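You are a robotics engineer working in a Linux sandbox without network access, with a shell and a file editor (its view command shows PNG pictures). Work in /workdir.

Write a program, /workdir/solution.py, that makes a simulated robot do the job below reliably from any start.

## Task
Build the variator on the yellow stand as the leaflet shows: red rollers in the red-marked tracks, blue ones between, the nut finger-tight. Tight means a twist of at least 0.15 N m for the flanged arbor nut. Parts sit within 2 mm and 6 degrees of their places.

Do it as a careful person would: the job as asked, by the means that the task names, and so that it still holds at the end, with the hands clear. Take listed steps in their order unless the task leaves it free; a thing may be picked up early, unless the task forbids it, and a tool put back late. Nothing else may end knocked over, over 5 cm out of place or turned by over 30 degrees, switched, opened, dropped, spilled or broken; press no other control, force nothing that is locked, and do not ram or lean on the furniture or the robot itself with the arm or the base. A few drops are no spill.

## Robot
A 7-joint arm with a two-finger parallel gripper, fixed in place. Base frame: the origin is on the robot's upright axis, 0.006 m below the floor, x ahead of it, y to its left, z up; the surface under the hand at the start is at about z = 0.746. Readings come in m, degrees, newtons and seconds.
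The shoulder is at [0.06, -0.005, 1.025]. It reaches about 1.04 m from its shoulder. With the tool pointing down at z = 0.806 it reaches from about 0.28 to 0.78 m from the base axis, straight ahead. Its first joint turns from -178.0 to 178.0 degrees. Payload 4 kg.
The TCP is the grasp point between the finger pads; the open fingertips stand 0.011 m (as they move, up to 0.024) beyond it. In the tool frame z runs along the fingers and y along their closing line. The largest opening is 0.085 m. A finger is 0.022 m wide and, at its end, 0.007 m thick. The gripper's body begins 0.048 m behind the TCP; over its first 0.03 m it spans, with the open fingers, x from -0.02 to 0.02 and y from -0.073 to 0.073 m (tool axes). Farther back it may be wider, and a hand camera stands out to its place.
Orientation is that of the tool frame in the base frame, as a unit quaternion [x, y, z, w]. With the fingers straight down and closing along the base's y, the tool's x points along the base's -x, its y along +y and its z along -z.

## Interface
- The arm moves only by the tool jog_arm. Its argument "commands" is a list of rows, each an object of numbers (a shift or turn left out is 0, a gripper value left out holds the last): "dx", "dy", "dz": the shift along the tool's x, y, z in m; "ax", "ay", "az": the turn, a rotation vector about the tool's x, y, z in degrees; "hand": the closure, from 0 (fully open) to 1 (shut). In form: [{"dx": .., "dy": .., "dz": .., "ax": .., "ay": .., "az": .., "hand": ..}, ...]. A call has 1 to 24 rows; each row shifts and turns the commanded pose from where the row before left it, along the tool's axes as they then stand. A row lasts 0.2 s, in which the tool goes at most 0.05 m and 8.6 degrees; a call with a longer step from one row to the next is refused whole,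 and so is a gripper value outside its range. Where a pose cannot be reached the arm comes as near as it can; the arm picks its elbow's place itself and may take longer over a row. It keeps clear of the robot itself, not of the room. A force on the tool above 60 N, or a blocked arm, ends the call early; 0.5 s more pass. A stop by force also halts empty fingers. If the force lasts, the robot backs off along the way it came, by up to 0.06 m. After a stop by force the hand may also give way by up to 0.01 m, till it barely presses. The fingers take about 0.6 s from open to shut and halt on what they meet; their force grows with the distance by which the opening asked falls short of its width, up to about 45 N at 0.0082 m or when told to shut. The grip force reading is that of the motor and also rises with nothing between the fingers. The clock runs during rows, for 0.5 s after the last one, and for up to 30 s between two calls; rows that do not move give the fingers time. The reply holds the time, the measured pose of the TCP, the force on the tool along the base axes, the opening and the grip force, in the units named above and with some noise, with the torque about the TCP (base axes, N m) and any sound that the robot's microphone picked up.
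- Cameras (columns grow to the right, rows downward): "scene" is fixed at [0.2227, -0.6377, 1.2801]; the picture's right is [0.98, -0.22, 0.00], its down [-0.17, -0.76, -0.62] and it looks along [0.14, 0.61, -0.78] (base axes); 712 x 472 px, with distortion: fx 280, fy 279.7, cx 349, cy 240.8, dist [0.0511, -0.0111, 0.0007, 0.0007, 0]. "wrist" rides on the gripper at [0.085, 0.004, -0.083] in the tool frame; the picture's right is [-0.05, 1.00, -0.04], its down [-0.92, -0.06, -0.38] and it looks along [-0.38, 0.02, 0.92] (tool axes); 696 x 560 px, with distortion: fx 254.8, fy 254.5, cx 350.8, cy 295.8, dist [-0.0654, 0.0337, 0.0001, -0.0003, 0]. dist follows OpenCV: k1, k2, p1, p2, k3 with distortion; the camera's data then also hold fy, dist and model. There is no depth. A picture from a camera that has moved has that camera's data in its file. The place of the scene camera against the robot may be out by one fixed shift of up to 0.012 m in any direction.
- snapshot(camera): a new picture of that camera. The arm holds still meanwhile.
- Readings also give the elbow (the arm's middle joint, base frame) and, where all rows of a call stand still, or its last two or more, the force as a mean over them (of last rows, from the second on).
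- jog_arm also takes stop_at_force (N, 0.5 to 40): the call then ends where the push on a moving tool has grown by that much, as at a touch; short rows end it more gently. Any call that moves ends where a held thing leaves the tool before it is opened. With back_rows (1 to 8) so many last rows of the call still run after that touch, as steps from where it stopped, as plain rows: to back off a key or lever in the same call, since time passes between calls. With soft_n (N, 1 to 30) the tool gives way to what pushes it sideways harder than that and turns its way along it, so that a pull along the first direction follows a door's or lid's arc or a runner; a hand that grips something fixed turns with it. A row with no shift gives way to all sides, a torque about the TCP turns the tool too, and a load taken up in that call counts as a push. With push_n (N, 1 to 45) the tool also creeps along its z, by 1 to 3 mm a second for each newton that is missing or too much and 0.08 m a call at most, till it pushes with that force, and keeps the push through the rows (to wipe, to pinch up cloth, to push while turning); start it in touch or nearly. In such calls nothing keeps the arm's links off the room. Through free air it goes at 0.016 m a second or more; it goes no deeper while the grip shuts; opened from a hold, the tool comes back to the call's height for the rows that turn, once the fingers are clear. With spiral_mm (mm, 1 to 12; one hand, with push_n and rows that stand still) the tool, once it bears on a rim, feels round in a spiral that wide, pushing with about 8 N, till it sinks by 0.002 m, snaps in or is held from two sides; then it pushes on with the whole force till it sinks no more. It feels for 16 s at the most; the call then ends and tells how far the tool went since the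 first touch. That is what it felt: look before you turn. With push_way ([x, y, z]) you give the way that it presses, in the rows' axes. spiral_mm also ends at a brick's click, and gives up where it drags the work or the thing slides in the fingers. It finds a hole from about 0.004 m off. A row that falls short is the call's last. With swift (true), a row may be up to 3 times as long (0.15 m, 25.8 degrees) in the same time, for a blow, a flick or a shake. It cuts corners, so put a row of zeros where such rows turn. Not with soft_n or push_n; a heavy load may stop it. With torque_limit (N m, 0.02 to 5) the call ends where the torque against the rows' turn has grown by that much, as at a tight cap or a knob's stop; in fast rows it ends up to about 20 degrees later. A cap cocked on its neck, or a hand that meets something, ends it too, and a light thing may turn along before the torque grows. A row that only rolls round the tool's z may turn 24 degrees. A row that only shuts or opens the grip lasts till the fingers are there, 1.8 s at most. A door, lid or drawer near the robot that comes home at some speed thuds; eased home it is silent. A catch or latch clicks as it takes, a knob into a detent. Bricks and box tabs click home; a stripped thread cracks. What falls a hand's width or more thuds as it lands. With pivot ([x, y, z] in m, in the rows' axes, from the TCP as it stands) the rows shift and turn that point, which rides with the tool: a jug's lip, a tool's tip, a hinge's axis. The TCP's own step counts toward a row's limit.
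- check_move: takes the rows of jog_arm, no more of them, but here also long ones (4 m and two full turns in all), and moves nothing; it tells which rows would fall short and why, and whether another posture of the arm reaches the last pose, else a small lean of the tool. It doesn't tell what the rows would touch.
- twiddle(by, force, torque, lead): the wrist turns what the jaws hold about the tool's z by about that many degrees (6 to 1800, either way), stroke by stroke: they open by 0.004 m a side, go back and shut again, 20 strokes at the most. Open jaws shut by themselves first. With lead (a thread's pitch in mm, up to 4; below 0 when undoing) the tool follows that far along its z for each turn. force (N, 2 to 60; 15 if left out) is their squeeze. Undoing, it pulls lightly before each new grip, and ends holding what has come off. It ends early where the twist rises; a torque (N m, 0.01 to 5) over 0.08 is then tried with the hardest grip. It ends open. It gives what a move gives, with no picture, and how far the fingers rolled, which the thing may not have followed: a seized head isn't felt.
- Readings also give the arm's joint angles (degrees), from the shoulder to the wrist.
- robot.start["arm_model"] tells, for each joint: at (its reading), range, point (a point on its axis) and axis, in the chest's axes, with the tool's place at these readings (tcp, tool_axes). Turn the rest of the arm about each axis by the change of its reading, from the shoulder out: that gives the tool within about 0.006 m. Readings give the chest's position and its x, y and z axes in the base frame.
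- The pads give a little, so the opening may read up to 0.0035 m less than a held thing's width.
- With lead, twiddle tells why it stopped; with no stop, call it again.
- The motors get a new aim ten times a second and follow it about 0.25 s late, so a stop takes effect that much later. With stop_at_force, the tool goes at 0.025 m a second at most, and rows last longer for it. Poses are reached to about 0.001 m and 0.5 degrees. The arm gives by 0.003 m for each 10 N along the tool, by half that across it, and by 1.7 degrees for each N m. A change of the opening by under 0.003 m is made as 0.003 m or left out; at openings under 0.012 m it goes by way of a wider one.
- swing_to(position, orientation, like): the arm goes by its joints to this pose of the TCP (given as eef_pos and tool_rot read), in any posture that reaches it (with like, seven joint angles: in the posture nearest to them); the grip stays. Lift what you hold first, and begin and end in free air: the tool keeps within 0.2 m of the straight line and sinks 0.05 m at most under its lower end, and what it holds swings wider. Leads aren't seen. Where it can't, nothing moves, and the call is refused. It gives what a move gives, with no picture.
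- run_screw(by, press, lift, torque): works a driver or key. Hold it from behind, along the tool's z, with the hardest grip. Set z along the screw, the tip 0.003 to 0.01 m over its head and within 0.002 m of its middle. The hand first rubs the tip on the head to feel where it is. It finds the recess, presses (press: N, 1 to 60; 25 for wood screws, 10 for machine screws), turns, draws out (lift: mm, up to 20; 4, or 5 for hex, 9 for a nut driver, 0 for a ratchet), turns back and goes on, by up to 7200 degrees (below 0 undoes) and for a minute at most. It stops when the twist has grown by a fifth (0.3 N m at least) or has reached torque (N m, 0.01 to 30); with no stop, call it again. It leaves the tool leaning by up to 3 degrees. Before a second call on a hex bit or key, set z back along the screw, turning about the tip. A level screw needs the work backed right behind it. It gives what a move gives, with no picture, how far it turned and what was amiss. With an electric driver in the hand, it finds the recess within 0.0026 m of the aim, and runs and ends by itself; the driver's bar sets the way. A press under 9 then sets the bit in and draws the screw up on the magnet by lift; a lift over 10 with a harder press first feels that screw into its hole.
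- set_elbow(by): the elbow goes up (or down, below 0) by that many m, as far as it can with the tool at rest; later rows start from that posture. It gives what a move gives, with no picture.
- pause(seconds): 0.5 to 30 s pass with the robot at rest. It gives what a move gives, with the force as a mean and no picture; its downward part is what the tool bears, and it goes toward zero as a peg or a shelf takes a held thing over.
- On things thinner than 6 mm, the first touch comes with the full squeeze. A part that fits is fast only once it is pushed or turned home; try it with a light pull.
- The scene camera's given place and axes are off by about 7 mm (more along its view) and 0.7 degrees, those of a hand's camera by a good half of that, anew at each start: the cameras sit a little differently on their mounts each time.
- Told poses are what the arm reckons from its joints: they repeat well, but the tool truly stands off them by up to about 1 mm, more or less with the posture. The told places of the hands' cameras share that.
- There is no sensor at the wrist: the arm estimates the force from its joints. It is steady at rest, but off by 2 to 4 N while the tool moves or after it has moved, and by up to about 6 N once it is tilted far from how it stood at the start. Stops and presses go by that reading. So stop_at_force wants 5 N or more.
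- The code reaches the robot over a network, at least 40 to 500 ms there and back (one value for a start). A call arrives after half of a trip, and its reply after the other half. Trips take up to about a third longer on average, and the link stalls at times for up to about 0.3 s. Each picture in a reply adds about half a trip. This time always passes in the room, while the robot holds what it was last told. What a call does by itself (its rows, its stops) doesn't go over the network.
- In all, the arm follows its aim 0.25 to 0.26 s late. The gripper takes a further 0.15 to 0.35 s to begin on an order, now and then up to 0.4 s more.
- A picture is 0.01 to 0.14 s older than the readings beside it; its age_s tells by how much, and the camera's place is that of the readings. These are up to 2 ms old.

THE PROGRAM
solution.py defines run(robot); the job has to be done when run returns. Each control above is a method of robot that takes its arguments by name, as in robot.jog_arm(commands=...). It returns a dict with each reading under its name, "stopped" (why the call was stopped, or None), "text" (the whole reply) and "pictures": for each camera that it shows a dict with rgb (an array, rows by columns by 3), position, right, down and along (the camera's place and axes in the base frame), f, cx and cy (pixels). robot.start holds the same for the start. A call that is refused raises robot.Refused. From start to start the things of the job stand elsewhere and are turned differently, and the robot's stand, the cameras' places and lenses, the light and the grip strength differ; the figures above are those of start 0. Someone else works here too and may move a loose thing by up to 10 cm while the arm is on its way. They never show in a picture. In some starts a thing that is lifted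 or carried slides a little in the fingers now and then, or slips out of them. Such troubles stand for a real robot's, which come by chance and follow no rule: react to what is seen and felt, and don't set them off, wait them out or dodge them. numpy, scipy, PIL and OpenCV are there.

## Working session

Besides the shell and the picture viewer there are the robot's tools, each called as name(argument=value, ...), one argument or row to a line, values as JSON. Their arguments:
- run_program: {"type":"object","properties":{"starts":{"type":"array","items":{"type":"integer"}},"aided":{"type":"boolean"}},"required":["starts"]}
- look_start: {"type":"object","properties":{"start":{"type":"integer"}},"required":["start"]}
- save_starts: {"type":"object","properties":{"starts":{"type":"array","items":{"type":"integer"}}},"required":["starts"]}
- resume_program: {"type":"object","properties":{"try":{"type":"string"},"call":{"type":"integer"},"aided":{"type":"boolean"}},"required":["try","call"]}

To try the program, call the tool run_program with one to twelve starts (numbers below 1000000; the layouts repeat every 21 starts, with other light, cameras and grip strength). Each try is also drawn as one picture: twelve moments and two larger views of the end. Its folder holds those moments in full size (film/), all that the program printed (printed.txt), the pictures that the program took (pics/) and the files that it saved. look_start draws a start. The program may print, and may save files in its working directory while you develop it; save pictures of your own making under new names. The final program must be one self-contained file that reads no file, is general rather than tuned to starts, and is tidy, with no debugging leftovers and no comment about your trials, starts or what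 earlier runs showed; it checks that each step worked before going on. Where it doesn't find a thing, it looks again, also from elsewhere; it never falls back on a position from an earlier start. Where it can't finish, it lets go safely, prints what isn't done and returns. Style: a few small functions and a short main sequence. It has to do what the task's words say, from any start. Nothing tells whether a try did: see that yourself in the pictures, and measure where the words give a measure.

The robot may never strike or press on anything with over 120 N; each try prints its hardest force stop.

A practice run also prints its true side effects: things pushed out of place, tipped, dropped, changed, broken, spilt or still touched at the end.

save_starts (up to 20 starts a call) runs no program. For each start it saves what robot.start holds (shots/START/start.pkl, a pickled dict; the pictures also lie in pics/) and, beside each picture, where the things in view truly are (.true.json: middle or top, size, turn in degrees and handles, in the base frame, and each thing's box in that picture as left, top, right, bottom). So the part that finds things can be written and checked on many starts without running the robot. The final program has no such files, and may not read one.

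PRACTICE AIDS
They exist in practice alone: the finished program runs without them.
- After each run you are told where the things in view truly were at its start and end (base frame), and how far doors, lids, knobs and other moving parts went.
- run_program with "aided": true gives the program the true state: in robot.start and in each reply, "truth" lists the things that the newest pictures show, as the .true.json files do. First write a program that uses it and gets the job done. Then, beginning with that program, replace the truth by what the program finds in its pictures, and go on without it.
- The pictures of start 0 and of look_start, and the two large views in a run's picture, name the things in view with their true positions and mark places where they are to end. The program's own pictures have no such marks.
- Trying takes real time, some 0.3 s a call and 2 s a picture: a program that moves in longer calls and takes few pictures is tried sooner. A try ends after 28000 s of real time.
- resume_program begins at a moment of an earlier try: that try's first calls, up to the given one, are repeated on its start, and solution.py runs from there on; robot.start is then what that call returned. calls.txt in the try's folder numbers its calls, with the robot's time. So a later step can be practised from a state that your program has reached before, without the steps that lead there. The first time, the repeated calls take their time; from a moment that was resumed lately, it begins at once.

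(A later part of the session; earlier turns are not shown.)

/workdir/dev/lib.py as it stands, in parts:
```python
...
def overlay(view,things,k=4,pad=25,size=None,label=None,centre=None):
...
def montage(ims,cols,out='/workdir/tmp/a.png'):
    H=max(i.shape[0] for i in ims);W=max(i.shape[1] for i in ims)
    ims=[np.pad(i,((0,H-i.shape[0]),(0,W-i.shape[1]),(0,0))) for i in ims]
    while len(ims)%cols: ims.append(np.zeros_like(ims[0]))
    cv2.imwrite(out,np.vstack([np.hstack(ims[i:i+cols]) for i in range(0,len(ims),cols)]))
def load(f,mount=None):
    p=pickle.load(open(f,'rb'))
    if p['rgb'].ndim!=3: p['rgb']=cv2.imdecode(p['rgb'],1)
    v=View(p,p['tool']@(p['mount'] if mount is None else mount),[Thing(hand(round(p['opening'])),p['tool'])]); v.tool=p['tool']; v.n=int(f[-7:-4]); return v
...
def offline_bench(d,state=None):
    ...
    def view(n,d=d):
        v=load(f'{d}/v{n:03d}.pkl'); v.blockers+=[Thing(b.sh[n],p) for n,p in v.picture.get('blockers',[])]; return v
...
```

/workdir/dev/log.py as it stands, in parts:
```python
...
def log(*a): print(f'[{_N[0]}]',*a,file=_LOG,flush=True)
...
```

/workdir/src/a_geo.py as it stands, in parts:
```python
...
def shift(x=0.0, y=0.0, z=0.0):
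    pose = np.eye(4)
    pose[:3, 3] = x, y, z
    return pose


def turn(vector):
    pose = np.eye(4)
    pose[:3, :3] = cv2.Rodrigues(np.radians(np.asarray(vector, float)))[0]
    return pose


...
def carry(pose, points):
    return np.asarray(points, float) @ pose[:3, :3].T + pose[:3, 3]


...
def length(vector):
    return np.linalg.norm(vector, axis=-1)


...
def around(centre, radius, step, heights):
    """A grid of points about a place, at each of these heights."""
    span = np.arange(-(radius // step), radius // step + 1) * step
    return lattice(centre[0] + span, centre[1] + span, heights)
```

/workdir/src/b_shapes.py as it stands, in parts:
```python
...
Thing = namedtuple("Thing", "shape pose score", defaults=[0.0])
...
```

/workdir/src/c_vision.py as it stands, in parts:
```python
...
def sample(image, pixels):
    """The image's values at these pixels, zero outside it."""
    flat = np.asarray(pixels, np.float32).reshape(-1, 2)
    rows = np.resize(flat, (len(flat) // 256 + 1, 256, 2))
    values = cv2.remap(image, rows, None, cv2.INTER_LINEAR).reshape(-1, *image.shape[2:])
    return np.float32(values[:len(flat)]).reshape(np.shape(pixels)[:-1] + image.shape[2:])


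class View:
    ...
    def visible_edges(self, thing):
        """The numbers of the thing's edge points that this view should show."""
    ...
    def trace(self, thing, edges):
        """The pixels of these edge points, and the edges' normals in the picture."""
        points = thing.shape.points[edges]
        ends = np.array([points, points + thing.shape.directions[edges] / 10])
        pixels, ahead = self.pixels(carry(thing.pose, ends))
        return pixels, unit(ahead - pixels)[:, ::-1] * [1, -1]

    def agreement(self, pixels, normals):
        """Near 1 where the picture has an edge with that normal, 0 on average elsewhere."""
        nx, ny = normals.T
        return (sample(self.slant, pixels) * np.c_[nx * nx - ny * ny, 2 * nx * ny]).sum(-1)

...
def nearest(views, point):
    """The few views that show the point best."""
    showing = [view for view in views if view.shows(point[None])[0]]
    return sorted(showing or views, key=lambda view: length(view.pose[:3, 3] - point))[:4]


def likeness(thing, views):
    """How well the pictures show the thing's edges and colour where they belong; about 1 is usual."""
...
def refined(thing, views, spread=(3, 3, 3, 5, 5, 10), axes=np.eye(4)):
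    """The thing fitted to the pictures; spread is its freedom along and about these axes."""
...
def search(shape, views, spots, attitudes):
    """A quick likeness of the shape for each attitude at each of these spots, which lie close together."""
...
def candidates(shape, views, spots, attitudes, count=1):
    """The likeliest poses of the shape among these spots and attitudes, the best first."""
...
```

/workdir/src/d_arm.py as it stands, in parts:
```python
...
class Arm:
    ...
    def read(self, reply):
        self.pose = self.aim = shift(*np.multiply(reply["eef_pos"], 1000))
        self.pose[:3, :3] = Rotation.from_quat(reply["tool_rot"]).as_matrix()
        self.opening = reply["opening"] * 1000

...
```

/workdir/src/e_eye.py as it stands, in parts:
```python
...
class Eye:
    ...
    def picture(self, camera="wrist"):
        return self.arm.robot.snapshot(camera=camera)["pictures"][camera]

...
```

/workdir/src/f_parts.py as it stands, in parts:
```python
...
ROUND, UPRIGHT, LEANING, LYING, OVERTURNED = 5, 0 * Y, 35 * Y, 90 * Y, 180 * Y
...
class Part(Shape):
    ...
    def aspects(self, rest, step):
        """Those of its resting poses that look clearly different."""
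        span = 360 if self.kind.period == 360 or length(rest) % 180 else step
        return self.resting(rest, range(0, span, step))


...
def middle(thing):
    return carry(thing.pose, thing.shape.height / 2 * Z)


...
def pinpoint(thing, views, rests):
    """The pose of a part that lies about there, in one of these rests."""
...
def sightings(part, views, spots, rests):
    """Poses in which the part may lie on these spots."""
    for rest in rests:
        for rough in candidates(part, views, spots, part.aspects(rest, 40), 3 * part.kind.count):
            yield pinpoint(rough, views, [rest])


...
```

run_program(
  starts=[1,3,4,6,7],
  aided=true,
)

```text
start 1: the program ran to its end; ended at 1025 s after 557 calls; force stops 0; side effects: none; picture: runs/023_start1/film.png
truly, at the start (base frame, m): finned drive face middle [0.805, -0.294, 0.768], turned -87.0 degrees; brass shim middle [0.263, -0.517, 0.764], turned 31.0 degrees; long sliding boss middle [0.569, -0.271, 0.773], turned 129.0 degrees; movable drive face middle [0.631, -0.37, 0.773], turned -128.0 degrees; red weight roller middle [0.27, -0.562, 0.763], turned -63.0 degrees; blue weight roller middle [0.328, -0.685, 0.763], turned 25.0 degrees; red weight roller middle [0.278, -0.664, 0.763], turned 46.0 degrees; blue weight roller middle [0.24, -0.619, 0.763], turned 50.0 degrees; red weight roller middle [0.357, -0.649, 0.763], turned -133.0 degrees; blue weight roller middle [0.417, -0.619, 0.763], turned 62.0 degrees; notched ramp plate middle [0.676, -0.194, 0.77], turned 142.0 degrees; slide guide middle [0.309, -0.461, 0.752], turned 132.0 degrees; slide guide middle [0.37, -0.565, 0.761], turned -165.0 degrees; slide guide middle [0.31, -0.603, 0.761], turned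 117.0 degrees; short spacer collar middle [0.319, -0.527, 0.76], turned -51.0 degrees; arbor washer middle [0.185, -0.624, 0.764], turned -142.0 degrees
truly, at the end (base frame, m): finned drive face middle [0.5, -0.507, 0.782], turned -114.0 degrees; movable drive face middle [0.5, -0.507, 0.816], turned -146.0 degrees; notched ramp plate middle [0.5, -0.507, 0.83], turned 94.0 degrees; slide guide middle [0.497, -0.464, 0.83], turned 94.0 degrees; slide guide middle [0.465, -0.531, 0.83], turned -146.0 degrees; slide guide middle [0.539, -0.526, 0.83], turned -26.0 degrees; short spacer collar middle [0.501, -0.508, 0.842], turned -36.0 degrees; arbor washer middle [0.5, -0.508, 0.849], turned -110.0 degrees; flanged arbor nut middle [0.5, -0.507, 0.856], turned -97.0 degrees; variator arbor middle [0.5, -0.507, 0.804], turned -148.0 degrees; pulley board middle [0.656, -0.281, 0.76], turned -151.0 degrees; variator leaflet middle [0.65, -0.69, 0.878], turned -136.0 degrees; roller board middle [0.288, -0.626, 0.756], turned -126.0 degrees
The variator is built and its nut is tight.

start 3: the program ran to its end; ended at 1280 s after 604 calls; force stops 0; side effects: none; picture: runs/023_start3/film.png
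truly, at the start (base frame, m): finned drive face middle [0.672, -0.317, 0.773], turned -104.0 degrees; brass shim middle [0.15, -0.546, 0.768], turned -135.0 degrees; long sliding boss middle [0.455, -0.255, 0.778], turned 113.0 degrees; movable drive face middle [0.562, -0.395, 0.778], turned -126.0 degrees; red weight roller middle [0.304, -0.632, 0.768], turned 60.0 degrees; blue weight roller middle [0.174, -0.611, 0.768], turned -99.0 degrees; red weight roller middle [0.267, -0.641, 0.768], turned 90.0 degrees; blue weight roller middle [0.237, -0.576, 0.768], turned 150.0 degrees; red weight roller middle [0.28, -0.591, 0.768], turned 116.0 degrees; blue weight roller middle [0.243, -0.678, 0.768], turned -23.0 degrees; notched ramp plate middle [0.587, -0.209, 0.775], turned -153.0 degrees; slide guide middle [0.305, -0.671, 0.766], turned -133.0 degrees; slide guide middle [0.278, -0.726, 0.766], turned 151.0 degrees; slide guide middle [0.231, -0.628, 0.766], turned 36.0 degrees; short spacer collar middle [0.244, -0.537, 0.756], turned 32.0 degrees; arbor washer middle [0.081, -0.665, 0.769], turned 41.0 degrees
truly, at the end (base frame, m): finned drive face middle [0.382, -0.488, 0.787], turned -134.0 degrees; movable drive face middle [0.382, -0.488, 0.822], turned -66.0 degrees; notched ramp plate middle [0.382, -0.489, 0.838], turned 173.0 degrees; slide guide middle [0.4, -0.53, 0.837], turned -67.0 degrees; slide guide middle [0.408, -0.453, 0.837], turned 55.0 degrees; slide guide middle [0.338, -0.483, 0.837], turned 173.0 degrees; arbor washer middle [0.381, -0.488, 0.857], turned 69.0 degrees; flanged arbor nut middle [0.382, -0.488, 0.864], turned 39.0 degrees; variator arbor middle [0.382, -0.488, 0.81], turned 174.0 degrees; pulley board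 middle [0.577, -0.301, 0.764], turned -144.0 degrees; roller board middle [0.188, -0.656, 0.76], turned -120.0 degrees; variator leaflet middle [0.609, -0.696, 0.882], turned -137.0 degrees
The variator is built and its nut is tight.

start 4: the program ran to its end; ended at 912 s after 476 calls; force stops 0; side effects: none; picture: runs/023_start4/film.png
truly, at the start (base frame, m): finned drive face middle [0.733, -0.237, 0.757], turned 67.0 degrees; brass shim middle [0.196, -0.505, 0.752], turned -135.0 degrees; long sliding boss middle [0.498, -0.245, 0.762], turned 149.0 degrees; movable drive face middle [0.55, -0.362, 0.762], turned 151.0 degrees; red weight roller middle [0.19, -0.652, 0.751], turned 144.0 degrees; blue weight roller middle [0.261, -0.602, 0.751], turned 161.0 degrees; red weight roller middle [0.211, -0.612, 0.751], turned -114.0 degrees; blue weight roller middle [0.279, -0.666, 0.751], turned 133.0 degrees; red weight roller middle [0.232, -0.681, 0.751], turned 52.0 degrees; blue weight roller middle [0.291, -0.623, 0.751], turned -68.0 degrees; notched ramp plate middle [0.579, -0.108, 0.758], turned -129.0 degrees; slide guide middle [0.251, -0.76, 0.74], turned 173.0 degrees; slide guide middle [0.111, -0.554, 0.749], turned -23.0 degrees; slide guide middle [0.124, -0.567, 0.749], turned -143.0 degrees; short spacer collar middle [0.361, -0.586, 0.739], turned -34.0 degrees; arbor washer middle [0.096, -0.597, 0.752], turned 51.0 degrees
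truly, at the end (base frame, m): finned drive face middle [0.361, -0.452, 0.77], turned 31.0 degrees; movable drive face middle [0.361, -0.451, 0.805], turned 108.0 degrees; notched ramp plate middle [0.361, -0.452, 0.821], turned -132.0 degrees; slide guide middle [0.126, -0.565, 0.749], turned -149.0 degrees; flanged arbor nut middle [0.157, -0.66, 0.749], turned -113.0 degrees; pulley board middle [0.576, -0.199, 0.748], turned -139.0 degrees; variator arbor middle [0.36, -0.452, 0.793], turned -131.0 degrees

start 6: the program ran to its end; ended at 467 s after 278 calls; force stops 0; side effects: va roller5 is still touched; picture: runs/023_start6/film.png
truly, at the start (base frame, m): finned drive face middle [0.695, -0.235, 0.766], turned 87.0 degrees; brass shim middle [0.202, -0.533, 0.761], turned -129.0 degrees; long sliding boss middle [0.427, -0.203, 0.771], turned -169.0 degrees; movable drive face middle [0.456, -0.316, 0.771], turned -4.0 degrees; red weight roller middle [0.352, -0.647, 0.76], turned -105.0 degrees; blue weight roller middle [0.28, -0.597, 0.76], turned 51.0 degrees; red weight roller middle [0.132, -0.579, 0.76], turned -108.0 degrees; blue weight roller middle [0.294, -0.668, 0.76], turned -133.0 degrees; red weight roller middle [0.311, -0.763, 0.749], turned 140.0 degrees; blue weight roller middle [0.235, -0.684, 0.76], turned -128.0 degrees; notched ramp plate middle [0.539, -0.145, 0.768], turned -9.0 degrees; slide guide middle [0.254, -0.662, 0.758], turned 33.0 degrees; slide guide middle [0.175, -0.578, 0.758], turned 55.0 degrees; slide guide middle [0.189, -0.503, 0.758], turned 13.0 degrees; short spacer collar middle [0.243, -0.735, 0.757], turned -101.0 degrees; flanged arbor nut middle [0.172, -0.621,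 0.758], turned -108.0 degrees
truly, at the end (base frame, m): finned drive face middle [0.404, -0.487, 0.78], turned 50.0 degrees; long sliding boss middle [0.404, -0.487, 0.815], turned 168.0 degrees; movable drive face middle [0.404, -0.488, 0.815], turned -19.0 degrees; red weight roller middle [0.387, -0.468, 0.813], turned -48.0 degrees; blue weight roller middle [0.28, -0.597, 0.76], turned 51.0 degrees; red weight roller middle [0.396, -0.512, 0.813], turned -107.0 degrees; blue weight roller middle [0.294, -0.668, 0.76], turned -133.0 degrees; red weight roller middle [0.302, -0.739, 0.92], turned 141.0 degrees; blue weight roller middle [0.235, -0.684, 0.76], turned -128.0 degrees; notched ramp plate middle [0.539, -0.145, 0.768], turned -9.0 degrees; slide guide middle [0.254, -0.662, 0.758], turned 33.0 degrees; slide guide middle [0.189, -0.503, 0.758], turned 13.0 degrees; short spacer collar middle [0.243, -0.735, 0.757], turned -101.0 degrees; flanged arbor nut middle [0.172, -0.621, 0.758], turned -108.0 degrees; roller board middle [0.225, -0.646, 0.753], turned -128.0 degrees; variator arbor middle [0.404, -0.488, 0.802], turned -139.0 degrees
Stopped: the robot refused a move (it found no way there; nothing moved). Not fitted: red roller, blue roller, blue roller, blue roller, ramp plate, slide guide, slide guide, slide guide, collar, washer, nut.

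start 7: the program ran to its end; ended at 676 s after 389 calls; force stops 0; side effects: none; picture: runs/023_start7/film.png
truly, at the start (base frame, m): finned drive face middle [0.677, -0.282, 0.769], turned -111.0 degrees; brass shim middle [0.166, -0.579, 0.766], turned -125.0 degrees; long sliding boss middle [0.417, -0.362, 0.775], turned -44.0 degrees; movable drive face middle [0.532, -0.399, 0.775], turned 133.0 degrees; red weight roller middle [0.192, -0.757, 0.765], turned 75.0 degrees; blue weight roller middle [0.233, -0.662, 0.765], turned 46.0 degrees; red weight roller middle [0.17, -0.699, 0.765], turned -88.0 degrees; blue weight roller middle [0.285, -0.692, 0.765], turned -123.0 degrees; red weight roller middle [0.191, -0.672, 0.765], turned -27.0 degrees; blue weight roller middle [0.25, -0.706, 0.765], turned -31.0 degrees; notched ramp plate middle [0.5, -0.226, 0.772], turned -164.0 degrees; slide guide middle [0.149, -0.65, 0.764], turned -29.0 degrees; slide guide middle [0.221, -0.567, 0.755], turned 137.0 degrees; slide guide middle [0.192, -0.859, 0.755], turned 152.0 degrees; short spacer collar middle [0.245, -0.615, 0.763], turned 92.0 degrees; arbor washer middle [0.076, -0.671, 0.766], turned -122.0 degrees
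truly, at the end (base frame, m): finned drive face middle [0.346, -0.545, 0.784], turned 171.0 degrees; movable drive face middle [0.345, -0.545, 0.817], turned 79.0 degrees; notched ramp plate middle [0.346, -0.545, 0.831], turned -161.0 degrees; slide guide middle [0.149, -0.65, 0.764], turned -29.0 degrees; slide guide middle [0.221, -0.567, 0.755], turned 137.0 degrees; slide guide middle [0.192, -0.859, 0.755], turned 152.0 degrees; short spacer collar middle [0.245, -0.615, 0.763], turned 92.0 degrees; arbor washer middle [0.076, -0.671, 0.766], turned -122.0 degrees; flanged arbor nut middle [0.128, -0.73, 0.763], turned -18.0 degrees; variator arbor middle [0.346, -0.545, 0.805], turned -154.0 degrees; pulley board middle [0.519, -0.311, 0.762], turned -126.0 degrees; roller board middle [0.175, -0.687, 0.759], turned -134.0 degrees
```

```bash
cd /workdir; python3 dev/sum.py 023
```

```text
== 023_start1
   k 0.955 stand 671
   finned face: [34] grasp finned face 0.97 [ 804.1 -294.1 23. ] r800 t0 truth[ 0.8 -0.4 0.2] t0 | tilt 20 yaw 1 w 29.0 0s
   shim: [72] hold [-2.4 0. -0.2] [ 0. 1.5 -0. ] 0.86 truth[ 3.8 -0.9 -3.7] t4
   [101] insert [49.6, 49.6, 49.3, 49.5, 49.5, 49.1, 49.4, 49.1, 49.2, 49.0, 49.0, 48.9, 49.4, 1.1]
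   boss: [126] hold [-0.5 0.1 -0. ] [ 0.1 -0.4 0. ] 1.00 truth[ 2.1 -0.8 -2.1] t1
   [136] insert [30.8, 28.0, 25.7, 22.7, -0.8]
   blue roller: [320] NO approach 24.5
   [320] SEEK
   [328] look_for 4s blue 0.97 [ 368.1 -609.6 762.5] lean[-88.2 17.9] yaw77.1 1
   washer: [500] grasp washer 1.05 [ 183.9 -622. 17.5] r634 t0 truth[ 2.1 -0.7 -1.6] t0 | tilt -0 yaw -2 w 26.7 0s
   [509] hold [-0.4 0.1 -0. ] [ 0.1 0.4 -0. ] 0.85 truth[ 2.2 -0.3 -1.8] t0
   [519] insert [10.8, 11.4, 11.6, 12.5, -0.3]
   nut: [546] insert [1.7]
   [557] END cpu 181 mem 319 spin 2.1 | The variator is built and its nut is tight.
== 023_start3
   k 0.996 stand 585
   finned face: [38] TEXT jog_arm ['stopped in row 3: the held thing left the tool']
   [38] SEEK
   [46] look_for 1s finn 1.03 [ 671.2 -316.4 758.2] lean[0. 0.] yaw-3.0 1
   boss: [129] insert [31.2, 32.9, 34.7, 35.0, -0.4]
   red roller: [233] TEXT jog_arm ['stopped in row 3: the held thing left the tool']
   [233] SEEK
   [241] look_for 4s red 1.04 [ 298.3 -628.9 766. ] lean[47.2 76.6] yaw-30.2 1
   [248] NO approach 20.8
   [248] SEEK
   [256] look_for 4s red 1.00 [ 282.8 -621.8 767.4] lean[-25.6 -86.3] yaw162.1 1
   blue roller: [339] confirm [ 1. -0.9 0. ] 0.78 truth[0.6 4.7 1.3] t25
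   collar: [490] NO pick 33.2
   [501] NO pick 33.2
   [501] grasp collar 0.96 [ 243.8 -537.2 6.1] r568 t0 truth[-0.9 -0. -0.9] t0 | tilt -30 yaw -52 w 25.9 2s
   [509] grasp collar 0.84 [ 243.6 -536.9 6.2] r568 t0 truth[-0.7 -0.4 -0.9] t0 | tilt -30 yaw -56 w 25.9 2s
   nut: [567] NO line_up 18.9
   [567] LAY_DOWN
   [574] grasp nut 0.00 [ 275.1 -427.9 9. ] r479 t0 truth[ 87.6 -303.9 -7.2] t0 | tilt -0 yaw -117 w 18.9 0s
   [604] END cpu 187 mem 319 spin 1.3 | The variator is built and its nut is tight.
== 023_start4
   k 0.986 stand 543
   finned face: [50] insert [10.3, 6.6, -0.6]
   red roller: [178] NO approach 20.7
   [178] SEEK
   [186] look_for 6s red 0.96 [ 137.9 -596. 749.7] lean[ 53.7 -72.2] yaw-141.6 1
   slide guide: [358] NO approach 22.4
   [358] SEEK
   [366] look_for 40s slid 0.82 [518.3 -66.8 752.6] lean[-68.1 -58.8] yaw130.4 1
   [373] NO approach 23.2
   [373] SEEK
   [381] look_for 56s slid 0.82 [ 711.7 -145.2 749.3] lean[-56.9 69.7] yaw-50.8 1
   [413] NO approach 17.1
   [413] SEEK
   [421] look_for 59s slid 0.77 [651.6 -58.4 767.1] lean[ 44.8 -51.5] yaw-127.9 1
   [425] NO approach 22.4
   [425] SEEK
   [433] look_for 52s slid 0.77 [603.7 -93.9 743.7] lean[-54.1 -45.9] yaw42.6 1
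   [440] NO approach 18.5
   [440] SEEK
   [448] look_for 55s 0
   [464] look_for 225s slid 0.77 [360. -53.1 755.1] lean[ 84. -32.3] yaw158.9 1
   [468] NO approach 18.8
   [468] SEEK
   [476] look_for 26s slid 0.80 [511.2 -72.7 735.2] lean[67.3 59.7] yaw41.6 1
   [476] QUIT
   [476] END cpu 674 mem 434 spin -1.0 | 
== 023_start6
   k 0.987 stand 597
   red roller: [147] NO approach 20.8
   [147] SEEK
   [155] look_for 3s red 1.00 [ 296.1 -757. 748.4] lean[35.6 45.3] yaw-48.8 1
   [190] NO approach 24.8
   [190] SEEK
   [198] look_for 5s red 0.98 [ 148.5 -597.5 742. ] lean[-57.7 -69. ] yaw154.3 1
   [202] NO approach 20.8
   [202] SEEK
   [210] look_for 4s red 1.02 [ 156. -607.6 760. ] lean[58.2 68.6] yaw-37.1 1
   [221] NO line_up 17.6
   [221] LAY_DOWN
   [228] grasp red roller 0.00 [ 320. -405.3 9. ] r482 t90 truth[258.5 -20.4 -9. ] t38 | tilt 0 yaw -78 w 13.8 0s
   [264] grasp red roller 1.08 [ 309.9 -763.1 7.8] r803 t0 truth[-0.4 0.4 1.2] t90 | tilt -30 yaw -124 w 17.4 3s
   [272] grasp red roller 0.98 [ 309.9 -763.8 7.5] r804 t0 truth[-0.4 1.1 1. ] t90 | tilt -30 yaw -124 w 17.4 3s
   [276] NO line_up 17.6
   [276] LAY_DOWN
   [277] REFUSED swing_to it found no way there; nothing moved
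   [277] END cpu 153 mem 319 spin 0.4 | Stopped: the robot refused a move (it found no way there; nothing move
== 023_start7
   k 0.928 stand 615
   red roller: [147] grasp red roller 1.10 [ 190. -671.3 14.4] r684 t90 truth[ 0.1 -1.2 -3.4] t0 | tilt 0 yaw -38 w 16.3 0s
   slide guide: [355] NO approach 22.1
   [355] SEEK
   [363] look_for 35s slid 0.65 [ 408.7 -196.8 766.1] lean[60.8 58.4] yaw41.7 1
   [363] TROUBLE there is no way to take it
   [363] SEEK
   [370] look_for 37s slid 0.63 [ 350. -338.4 754.4] lean[ 0. -0.] yaw56.6 1
   [374] NO approach 22.3
   [374] SEEK
   [382] look_for 56s slid 0.64 [ 513.2 -236.7 766.4] lean[-13.7 -52. ] yaw54.0 1
   [382] TROUBLE there is no way to take it
   [382] SEEK
   [389] look_for 52s slid 0.72 [ 486.3 -244.9 757.2] lean[-13.2 4. ] yaw148.3 1
   [389] QUIT
   [389] END cpu 321 mem 317 spin -7.2 | 
```

```bash
cd /workdir && for s in 1 3 4 6 7; do echo == $s $(dev/lg 023_start$s | grep ' cal ' | cut -c1-50); dev/lg 023_start$s | grep -E 'grasp.*truth|hold' | grep -v roller | sed -E 's/^\[[0-9]+\] //; s/grasp (....)[a-z ]* [01]\.[0-9]+ .*truth(\[[^]]*\]).*/\1\2/; s/hold (\[[^]]*\]).*truth(\[[^]]*\]) (t[0-9]+)/h\1\2\3;/' | tr '\n' ' ' | cut -c1-620; echo; done
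```

```text
== 1 [27] cal [-4.7 -0.97 4.76 0.12 0.15 -0.09] [ 499.4
finn[ 0.8 -0.4 0.2] h[-0. -0. -0.][ 1.1 -0.2 0.1]t0; shim[ 1.4 -0.3 -0.8] h[-2.4 0. -0.2][ 3.8 -0.9 -3.7]t4; boss[ 1.2 -0.7 -1.6] h[-0.5 0.1 -0. ][ 2.1 -0.8 -2.1]t1; mova[ 1.5 0.5 -1. ] h[0.3 0. 0. ][ 1.1 0.1 -1.1]t0; ramp[ 1.8 -0.9 -0.9] h[ 0.2 -0. 0. ][ 1.1 -1.2 -1.1]t0; slid[ 1.5 0.1 -0.4] h[-0.4 -0.1 -0. ][ 0.6 -0.9 -1.3]t0; slid[ 0.5 1.2 -0.5] h[-0.2 -0.2 0. ][ 0.6 0.6 -0.9]t0; slid[ 1.2 -0.3 -0.9] h[ 0.3 -0.1 0. ][-0.8 -0.4 -0.1]t0; coll[ 1.6 -0.7 -1.4] h[-0.7 0.2 -0. ][ 1.1 -0.6 -1.8]t0; wash[ 2.1 -0.7 -1.6] h[-0.4 0.1 -0. ][ 2.2 -0.3 -1.8]t0; hold [-0.1 -0. 0.1] [-0. -1.3 0.1] 1.13  

== 3 [27] cal [-1.43 -0.39 4.87 0.01 0.19 -0.01] [ 381.
finn[-0. 0.4 0.1] finn[-0.3 0. 0.1] h[-0.1 0.2 0.2][-0.3 0.5 0.2]t0; shim[-0.7 0.1 -0.2] h[-0. 0.2 0.1][-0.6 0.6 -0.5]t1; boss[-0. -0.1 -1. ] h[-0.7 0.2 0. ][-0.1 0.2 -1.1]t1; mova[-0.3 -0. -1. ] h[-0.3 0.1 0.1][-0.2 -0.4 -1.1]t0; ramp[ 0.3 0.4 -0.9] h[-0.1 0.1 0.2][-0. 0.6 -1.4]t0; slid[-0.1 0.9 -1. ] h[-0.7 0.1 -0. ][ 0.3 0.1 -0.3]t0; slid[ 0.3 0.4 -1. ] h[-0.1 0.1 0. ][-0.5 1. -0.7]t0; slid[ 0.3 0.1 -0.6] h[0.3 0. 0.1][-0. 0.5 0.4]t0; coll[ 0.1 0.1 -1.2] coll[ 0. 0.2 -1.2] coll[ 0.2 -0.3 -1.2] coll[-0.9 -0. -0.9] coll[-0.7 -0.4 -0.9] h[-0.5 -0.1 0.1][-0.2 1. -0.3]t0; wash[-0.3 0.3 -0.7] h[0.2 0.1 0.1][-0.5 0.1

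== 4 [27] cal [-1.03 -3.44 5.98 0.09 -0.35 0.15] [ 360.
finn[0. 0.3 0.2] h[-0.1 0.2 0.1][0. 0.1 0.9]t0; shim[ 0.6 0.1 -0.6] h[ 0.2 -0.1 0. ][ 0.4 0.4 -1.1]t1; boss[ 0.1 -0.3 -0.7] h[-0.2 0.1 0.1][ 0.3 -0. -0.2]t0; mova[ 0.1 -0. -1. ] h[ 0.2 0.1 -0. ][ 0.3 0.9 -0.7]t0; ramp[ 0.5 0.2 -0.1] h[-0.2 0.1 -0.1][-0.1 -0.2 -0.5]t0; slid[ 0.2 0.3 -0.2] h[-0.4 0.1 -0. ][ 0.7 0.6 -0.4]t0; 

== 6 [27] cal [-3.13 1.72 6.42 0.12 -0. -0.57] [ 403.8
finn[-0.3 -0.8 0.5] h[-0.2 0.2 -0. ][-0.3 -0.5 0.5]t0; shim[-0.5 -0.3 0.4] h[-0. 0.1 -0. ][-0.7 0.2 0.5]t0; boss[-0.4 0.3 -1.6] h[-0.6 0.2 0. ][ 0.7 -0.7 -1.8]t0; mova[-1.6 0.4 -0.3] h[0. 0.1 0. ][-0.6 -0.2 -0.1]t0; 

== 7 [27] cal [ 1.54 -6.13 -1.91 0.44 0.1 0.67] [ 345.4
finn[ 0.8 -0.1 0.5] h[ 0.2 -0.1 -0.2][ 0.4 -0.6 0.3]t1; shim[ 0.4 -0.6 -0.3] h[-0.1 -0.1 0. ][ 0.6 -0.4 -0.9]t0; boss[ 0.1 -0.9 -0.7] h[-0.1 0.1 -0. ][ 0.8 -0.6 -1.4]t0; mova[ 0.2 -0.7 -0.4] h[ 0.4 -0. -0.1][ 0.2 -0.4 -1.1]t0; ramp[ 0.2 -0.5 -0.2] h[ 0.2 -0. 0. ][ 0.7 -0. -0.7]t0; 
```

```bash
cd /workdir && cat > tmp/hold.py <<'E'
exec(open('dev/lib.py').read())
import re
N=dict(finned='finned',shim='brass',boss='long',movable='movable',red='red',blue='blue',ramp='notched',slide='slide',collar='short',washer='arbor w',nut='flanged')
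R={}
for d in sorted(glob.glob('runs/023_*')+['runs/019_start0','runs/019_start8']):
    b=None
    for l in open(d+'/log.txt'):
        w=l.split()
        if len(w)>1 and w[1]=='ATTEMPT':
            name=' '.join(w[2:])
            if b is None: b=offline_bench(d,int(w[0][1:-1]))
        if len(w)>1 and w[1]=='hold':
            v=b.view(int(w[0][1:-1])); part=b.sh[name]; t=v.blockers[-1]
            st=refined(t,[v],(1,.3,.3,.5,2,1),v.tool); lo=refined(st,[v],(3,.3,3,1,5,2),v.tool)
            R.setdefault(name,[]).append(f"{d[-1]}:{((middle(lo)-middle(st))@v.tool[:3,0]):+.1f}({(lo.score-st.score)*100:+.0f})")
for k,v in R.items(): print(k,' '.join(v))
E
python3 tmp/hold.py
```

```text
finned face 0:-0.1(+1) 8:-0.0(+0) 1:+0.0(+2) 3:+0.1(-0) 4:-0.0(+0) 6:+0.0(+6) 7:+0.2(+0)
shim 0:-0.6(+1) 8:-0.0(+0) 1:+0.4(+1) 3:-0.8(+1) 4:-1.2(+1) 6:+0.2(+0) 7:+0.3(-1)
boss 0:+0.3(+0) 8:-0.6(+1) 1:+0.3(-1) 3:-1.1(-1) 4:-2.4(+1) 6:-0.7(-3) 7:-0.3(-1)
movable face 0:+0.0(+0) 8:+0.1(+0) 1:-0.2(+1) 3:+0.0(-0) 4:-0.0(-0) 6:-0.1(+1) 7:-0.0(+0)
ramp plate 0:-0.0(-0) 1:+0.0(-0) 3:-0.0(-0) 4:+0.0(-1) 7:+0.1(+0)
slide guide 0:-0.7(+2) 0:-0.7(+3) 0:-0.7(+1) 1:-0.3(+3) 1:-0.6(+1) 1:-0.6(+2) 3:-0.5(-4) 3:-1.4(+4) 3:-0.9(+9) 4:-0.6(+1)
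collar 0:-0.8(-1) 1:+1.0(-6) 3:-1.8(+5)
washer 0:+0.2(+0) 1:+0.2(+1) 3:-1.2(+3)
nut 0:-2.1(+7) 1:-1.8(+1) 3:-2.4(+7)
```

```bash
cd /workdir && grep -E '^\[(6[3-9]|7[0-5]|9[7-9]|10[0-2])\]' runs/023_start1/log.txt | tr -s ' ' | sed 's/M \[.*\] w/w/; s/q347.*\] t/t/' | cut -c1-150; cat > tmp/t1.py <<'E'
exec(open('/workdir/dev/lib.py').read())
import re
for d in sorted(glob.glob('runs/023_*')):
  L=open(d+'/log.txt').read(); n0=int(re.search(r'\[(\d+)\] ATTEMPT shim',L)[1]); b=offline_bench(d,n0)
  for f in sorted(glob.glob(d+'/v*.pkl')):
    n=int(f[-7:-4])
    if n0+6<n<n0+18:
        v=b.view(n); t=[t for t in v.picture['truth'] if t['name'].startswith('brass')][0]
        print(d[-1],n,carry(inv(v.tool),np.array(t['centre'])*1000),t['tilt'],np.array(t['size'])*1000/b.size,end=' | ')
  print()
b=offline_bench('runs/023_start1',55); V=[b.view(n) for n in (70,72)]
montage([overlay(v,[v.blockers[-1]],size=500,pad=15) for v in V],2)
E
python3 tmp/t1.py
```

```text
[63] grasp shim 1.03 [ 262.3 -515.8 18.3] r554 t0 truth[ 1.4 -0.3 -0.8] t0 | tilt 0 yaw -2 w 30.6 0s
[64] jog_arm 1 [ 261.5 -515.7 800.8] F [-1.1, -0.7, 2.0] w 38.1 0.0 t 137.7 
[65] jog_arm 7 {'stop_at_force': 7} [ 261.9 -515.7 782. ] F [0.1, -1.5, 1.2] w 38.1 0.1 t 139.7 
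[66] jog_arm 1 [ 261.9 -516. 783.4] F [0.2, -1.2, 1.2] w 30.1 28.7 t 140.9 
[67] jog_arm 3 [ 261.8 -515.8 813. ] F [0.1, -0.6, 0.9] w 30.1 28.8 t 142.2 
[68] jog_arm 5 [ 261.5 -515.1 945.5] F [1.4, -0.7, 1.6] w 30.1 28.7 t 143.8 
[69] swing_to 0 [ 458.7 -463. 944.7] F [0.0, -1.4, 0.5] w 30.1 28.8 t 146.2 
[71] jog_arm 3 [ 498.8 -506.5 889.1] F [-0.7, -0.9, -0.3] w 30.1 34.7 t 148.1 
[72] register [-0.2 -0.2 0.3]
[72] hold [-2.4 0. -0.2] [ 0. 1.5 -0. ] 0.86 truth[ 3.8 -0.9 -3.7] t4
[73] jog_arm 1 [ 500.9 -508.8 889.4] F [-0.2, -1.5, 1.1] w 30.1 34.7 t 149.3 
[74] jog_arm 24 {'stop_at_force': 7} [ 501.3 -508.2 865.4] F [-0.3, 0.6, 2.3] w 30.1 35.3 t 153.0 STOP
[75] jog_arm 1 [ 500.7 -508.6 867.4] F [-1.6, 3.0, 0.1] w 30.1 34.1 t 153.8 
[97] jog_arm 1 [ 501.5 -509.3 865.5] F [-5.5, 7.7, -0.6] w 30.1 34.9 t 180.7 
[98] jog_arm 24 {'stop_at_force': 7} [ 501.2 -508.4 865.2] F [-1.9, 1.6, 0.4] w 30.1 34.4 t 182.2 STOP
[99] jog_arm 1 [ 500.3 -508.1 869.3] F [0.4, -0.8, 0.7] w 30.1 35.1 t 183.1 
[100] jog_arm 24 {'stop_at_force': 7} [ 499.9 -507.7 821.2] F [0.6, -0.7, 0.7] w 30.1 34.9 t 189.3 
[101] jog_arm 4 {'stop_at_force': 7} [ 500.2 -507.4 816.9] F [-0.1, -0.8, 5.5] w 30.1 34.4 t 190.7 
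[101] insert [49.6, 49.6, 49.3, 49.5, 49.5, 49.1, 49.4, 49.1, 49.2, 49.0, 49.0, 48.9, 49.4, 1.1]
[102] jog_arm 1 [ 499.9 -507.1 813.2] F [-0.2, 0.7, 2.2] w 33.5 0.1 t 191.9 
1 63 [ 1.16 -0.91 41.24] 0 [32.45 32.45  1.05] | 1 70 [ 1.57 -0.48 19.64] 0 [32.45 32.45  1.05] | 1 72 [ 1.31 -0.93 16.31] 4 [32.45 32.45  1.05] | 
3 82 [-1.15 -0.12 42.21] 0 [32.13 32.13  1.  ] | 3 89 [-0.06  0.61 18.14] 1 [32.13 32.13  1.  ] | 3 91 [-0.59  0.74 18.61] 1 [32.13 32.13  1.  ] | 
4 66 [-0.02  0.09 40.95] 0 [32.45 32.45  1.01] | 4 73 [ 0.94  0.93 19.17] 0 [32.45 32.45  1.01] | 4 75 [ 0.87  0.24 18.23] 1 [32.45 32.45  1.01] | 
6 63 [-0.87 -0.05 40.6 ] 0 [32.42 32.42  1.01] | 6 70 [-1.22  0.04 18.84] 0 [32.42 32.42  1.01] | 6 72 [-1.24  0.31 19.15] 0 [32.42 32.42  1.01] | 
7 63 [-0.59 -1.11 42.08] 0 [32.33 32.33  1.08] | 7 70 [ 0.03 -0.84 18.06] 0 [32.33 32.33  1.08] | 7 72 [ 0.23 -0.43 18.42] 0 [32.33 32.33  1.08] | 
```

View /workdir/tmp/a.png

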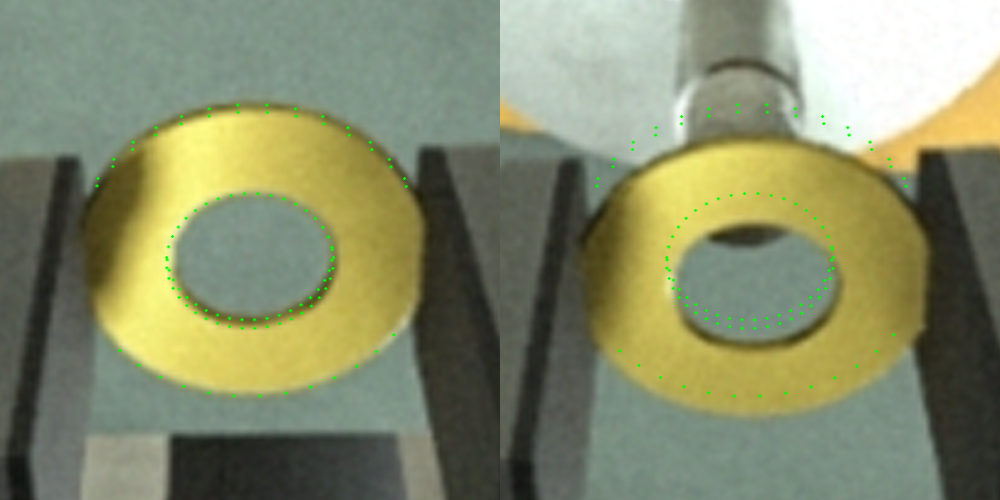

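```bash
cd /workdir && cat > tmp/t1.py <<'E'
exec(open('/workdir/dev/lib.py').read())
ims=[]
for d in ('runs/023_start4','runs/023_start7'):
    b=offline_bench(d,27); part=b.sh['slide guide']
    T={tuple(t['centre']):t for v in b.views for t in v.picture['truth'] if t['name'].startswith('slide')}
    print(d,[middle(t).round() for t in b.loose if t.shape is part], open(d+'/log.txt').read().split('look_for')[1].split('\n')[0][-70:])
    for c,t in T.items():
        th=Thing(part,shift(*np.array(c)*1000)@turn(t['yaw']*Z)@shift(z=-part.height/2)); r=pinpoint(th,b.views,[UPRIGHT]); V=nearest(b.views,middle(th))
        ro=next(candidates(part,b.views,around(middle(th),4,2,b.foot[2]+b.size*np.array([0,9,18])),part.aspects(UPRIGHT,40)))
        print(c,carry(inv(b.leaflet),middle(th)).round(),f'{ro.score:.2f} {r.score:.2f}',[round(likeness(r,[v]),2) for v in V],[round(length(v.pose[:3,3]-middle(r))) for v in V]); ims.append(overlay(V[0],r,size=250,pad=14))
    for t in b.loose:
        if t.shape is part and min(length(middle(t)-np.array(c)*1000) for c in T)>5: ims.append(overlay(nearest(b.views,middle(t))[0],t,size=250,pad=14,label='false'))
montage(ims,5)
E
python3 tmp/t1.py; dev/lg 023_start7 | grep -A3 -m1 'ATTEMPT slide';  dev/lg 023_start4 | grep -A3 -m1 'ATTEMPT slide'
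```

```text
runs/023_start4 [array([ 252., -760.,  740.]), array([ 111., -554.,  749.]), array([365., -46., 763.])] d  0.98 boss 0.94 red  0.91 red  0.87 slid 0.81 coll 0.75 slid 0.75 17
(0.251, -0.76, 0.74) [243. -37.   7.] 0.39 1.12 [np.float64(1.22), np.float64(0.95), np.float64(1.06), np.float64(0.9)] [373, 375, 406, 454]
(0.111, -0.554, 0.749) [ 205. -283.   16.] 0.27 0.81 [np.float64(0.99), np.float64(0.81), np.float64(0.67), np.float64(0.61)] [345, 351, 357, 371]
(0.124, -0.567, 0.749) [ 204. -264.   16.] 0.28 0.76 [np.float64(0.7), np.float64(0.59), np.float64(0.88), np.float64(0.71)] [350, 353, 353, 364]
runs/023_start7 [array([ 190., -859.,  755.]), array([ 220., -568.,  756.]), array([ 261., -190.,  760.])] ut 0.97 red  0.98 blue 0.98 blue 0.98 red  0.97 shim 0.92 slid 0.91 17
(0.149, -0.65, 0.764) [  80. -290.   16.] 0.27 0.73 [np.float64(0.87), np.float64(0.63), np.float64(0.44), np.float64(0.83)] [303, 333, 346, 350]
(0.221, -0.567, 0.755) [ -30. -282.    7.] 0.33 1.02 [np.float64(1.16), np.float64(0.8), np.float64(1.01), np.float64(0.89)] [271, 309, 315, 335]
(0.192, -0.859, 0.755) [ 221. -130.    7.] 0.45 1.04 [np.float64(0.95), np.float64(1.12), np.float64(1.28), np.float64(0.59)] [375, 380, 469, 491]
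[350] ATTEMPT slide guide
[350] grasp slide guide 0.91 [ 260.6 -190.2 11.5] r277 t0 | tilt 0 yaw 83 w 14.8 0s
[355] NO approach 22.1
[355] NO pick 22.1
[353] ATTEMPT slide guide
[353] grasp slide guide 0.75 [364.6 -45.7 29.8] r308 t0 | tilt 0 yaw 78 w 15.8 0s
[358] NO approach 22.4
[358] NO pick 22.4
```

View /workdir/tmp/a.png

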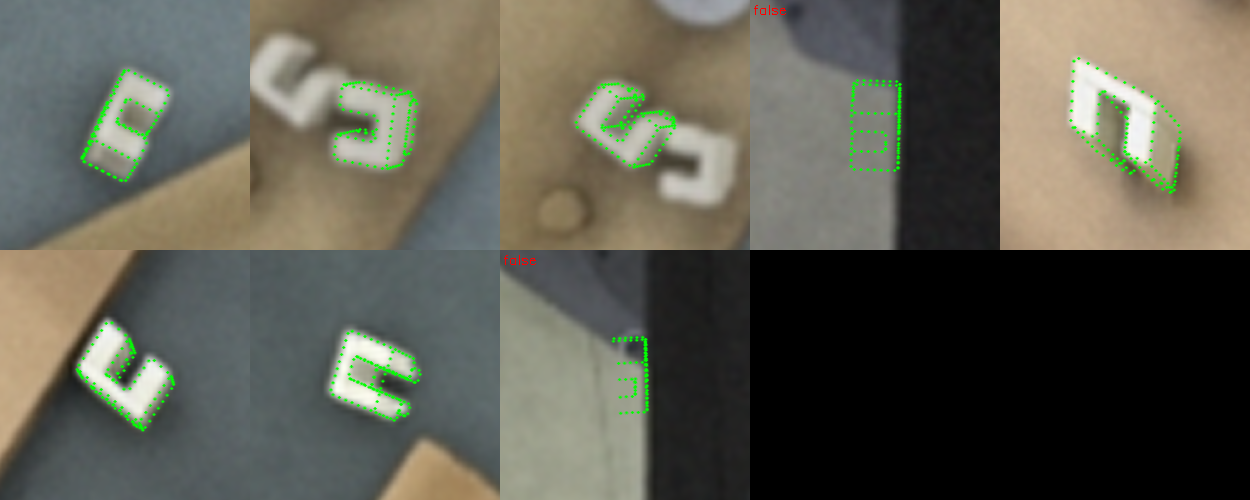

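```bash
cd /workdir && cat > tmp/mkset.py <<'E'
exec(open('dev/lib.py').read())
cv2.setNumThreads(1)
for d in sys.argv[1:]:
    b=offline_bench(d); out=[]
    spots=around(b.foot,560,2,b.foot[2]+b.size*np.array([0,9]))
    across,behind,_=np.moveaxis(carry(inv(b.leaflet),spots),-1,0)
    spots=spots[(np.abs(behind+170)<330)&((np.abs(across)>215)|(behind<0))]
    for name in ('slide guide','nut','red roller','collar'):
        p=b.sh[name]; out+=[(name,t.pose,t.score) for t in sightings(p,b.views,spots,p.kind.rests[:1])]
    p=b.sh['slide guide']; out+=[('slide guide',t.pose,t.score) for t in sightings(p,b.views,spots[length(spots-b.foot)<300],p.kind.rests[1:2])]
    pickle.dump(out,open('tmp/set_'+d.split('/')[1]+'.pkl','wb'))
E
(timeout 560 python3 tmp/mkset.py runs/022_start{1,2,4,5,7} &  timeout 560 python3 tmp/mkset.py runs/022_start{6,9,10,11} runs/019_start8; wait); ls tmp/set_* | wc -l; python3 -c "
import pickle; T=pickle.load(open('/workdir/dev/truth.pkl','rb')); print(type(T),list(T)[:3]); t=T[1]; print(type(t),len(t)); print(list(t.items())[:2] if isinstance(t,dict) else t[:2])" | cut -c1-600
```

```text
10
<class 'dict'> [0, 1, 2]
<class 'list'> 16
[{'name': 'finned drive face', 'centre': [0.805, -0.294, 0.768], 'size': [0.107, 0.107, 0.028], 'yaw': -87.0, 'tilt': 0, 'foot_top_z': [0.754, 0.782], 'box': [372, 116, 402, 138]}, {'name': 'brass shim', 'centre': [0.263, -0.517, 0.764], 'size': [0.031, 0.031, 0.001], 'yaw': 31.0, 'tilt': 0, 'foot_top_z': [0.763, 0.764], 'box': [350, 270, 362, 282]}]
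```

```bash
cd /workdir && cat > tmp/evset.py <<'E'
exec(open('dev/lib.py').read())
N=dict(finned='finned',shim='brass',boss='long',movable='movable',red='red',blue='blue',ramp='notched',slide='slide',collar='short',washer='arbor w',nut='flanged')
TR=pickle.load(open('dev/truth.pkl','rb'))
def feats(t,views):
    a=b_=c=e=n=0; g=[]
    for v in views:
        px,nr=v.trace(t,v.visible_edges(t))
        if len(px)<3: continue
        vo=v.agreement(px,nr); Nn=nr.T@nr+1e-2*len(px)*np.eye(2); M=(nr*vo[:,None]).T@nr
        ev=np.sort(np.linalg.eigvals(np.linalg.solve(Nn,M)).real)
        a+=vo.sum(); b_+=ev.mean()*len(px); c+=ev[0]*len(px); n+=len(px)
        nx,ny=nr.T[...,None]; s=length(sample(v.dx,px)*nx+sample(v.dy,px)*ny); u=length(sample(v.dx,px)*ny-sample(v.dy,px)*nx)
        w=np.einsum('ij,jk,ik->i',nr,inv(Nn),nr)*len(px)/2
        e+=(w*(s*s-u*u)/(s*s+u*u+(2.5*v.grain)**2)).sum()
    return np.array([a,b_,c,e])/(n+10)/t.shape.clarity
R={}
for f in sorted(glob.glob('tmp/set_*')):
    d='runs/'+f[8:-4]; b=offline_bench(d); T=[t for v in b.views for t in v.picture['truth']]+TR[int(d.split('start')[1])]; seen=[]
    for name,pose,sc in sorted(pickle.load(open(f,'rb')),key=lambda x:-x[2]):
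        t=Thing(b.sh[name],pose); near=[u for u in T if length((np.array(u['centre'])*1000-middle(t))[:2])<max(8,500*min(u['size'][:2])) and 'board' not in u['name']]
        if any(n==name and length(m-middle(t))<10 for n,m in seen): continue
        seen.append((name,middle(t)))
        ok=any(u['name'].startswith(N[name.split()[0]]) for u in near) or (name=='nut' and not near and not any(n=='nut' and x==d and o for (n,o),L in R.items() for x,_ in L))
        if near and not ok: continue
        F=feats(t,nearest(b.views,middle(t))); F=F*min(1,sc/max(F[0],.01)); R.setdefault((name,ok),[]).append((d,F))
for k in sorted(R):
    F=np.sort([f for _,f in R[k]],0); print(k,len(F),*(F[[0,1,2,len(F)//2]].T if k[1] else F[::-1][[0,1,2,8]].T))
E
python3 tmp/evset.py
```

```text
('collar', True) 10 [0.73 0.97 1.   1.03] [0.73 0.96 0.98 1.01] [0.63 0.88 0.88 0.95] [0.46 0.75 0.76 0.81]Traceback (most recent call last):
  File "/workdir/tmp/evset.py", line 27, in <module>
    F=np.sort([f for _,f in R[k]],0); print(k,len(F),*(F[[0,1,2,len(F)//2]].T if k[1] else F[::-1][[0,1,2,8]].T))
                                                                                           ~~~~~~~^^^^^^^^^^^
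IndexError: index 8 is out of bounds for axis 0 with size 3
```

```bash
cd /workdir && sed -i 's/F\[::-1\]\[\[0,1,2,8\]\]/F[::-1][np.minimum([0,1,2,8],len(F)-1)]/' tmp/evset.py && python3 tmp/evset.py
```

```text
('collar', True) 10 [0.73 0.97 1.   1.03] [0.73 0.96 0.98 1.01] [0.63 0.88 0.88 0.95] [0.46 0.75 0.76 0.81]
('nut', False) 3 [0.42 0.4  0.4  0.4 ] [0.42 0.39 0.39 0.39] [0.32 0.32 0.24 0.24] [0.29 0.27 0.16 0.16]
('nut', True) 10 [0.82 0.83 0.87 0.96] [0.81 0.83 0.86 0.95] [0.71 0.75 0.77 0.85] [0.64 0.65 0.72 0.77]
('red roller', False) 6 [0.69 0.68 0.68 0.33] [0.26 0.25 0.24 0.21] [-0.03 -0.2  -0.35 -0.41] [0.23 0.23 0.23 0.14]
('red roller', True) 30 [0.77 0.78 0.8  0.96] [0.73 0.74 0.75 0.9 ] [0.62 0.63 0.63 0.79] [0.47 0.47 0.5  0.7 ]
('slide guide', False) 101 [0.91 0.82 0.81 0.73] [0.6  0.59 0.58 0.53] [0.25 0.24 0.21 0.1 ] [0.55 0.49 0.48 0.44]
('slide guide', True) 28 [0.65 0.69 0.73 0.93] [0.63 0.7  0.74 0.91] [0.48 0.53 0.54 0.7 ] [0.55 0.55 0.59 0.82]
```

```bash
cd /workdir && python3 - <<'E'
p='tmp/evset.py'; s=open(p).read()
s=s.replace("b_+=ev.mean()*len(px)","an=abs((vo-vo.mean())@(nr@[1,1j])**2); b_+=vo.sum()-an")
s=s.replace("        e+=(w*(s*s-u*u)/(s*s+u*u+(2.5*v.grain)**2)).sum()","        e+=vo.sum()-1.4*an")
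open(p,'w').write(s)
E
python3 tmp/evset.py
```

```text
('collar', True) 10 [0.73 0.97 1.   1.03] [0.63 0.9  0.9  0.98] [0.63 0.88 0.88 0.95] [0.59 0.85 0.86 0.95]
('nut', False) 3 [0.42 0.4  0.4  0.4 ] [0.33 0.33 0.25 0.25] [0.32 0.32 0.24 0.24] [0.3  0.29 0.19 0.19]
('nut', True) 10 [0.82 0.83 0.87 0.96] [0.71 0.75 0.78 0.86] [0.71 0.75 0.77 0.85] [0.67 0.73 0.74 0.82]
('red roller', False) 6 [0.69 0.68 0.68 0.33] [0.34 0.34 0.34 0.11] [-0.03 -0.2  -0.35 -0.41] [ 0.21  0.2   0.19 -0.02]
('red roller', True) 30 [0.77 0.78 0.8  0.96] [0.68 0.69 0.69 0.87] [0.62 0.63 0.63 0.79] [0.64 0.65 0.65 0.83]
('slide guide', False) 101 [0.91 0.82 0.81 0.73] [0.39 0.35 0.34 0.31] [0.25 0.24 0.21 0.1 ] [0.29 0.27 0.26 0.16]
('slide guide', True) 28 [0.65 0.69 0.73 0.93] [0.52 0.55 0.57 0.74] [0.48 0.53 0.54 0.7 ] [0.45 0.48 0.51 0.66]
```

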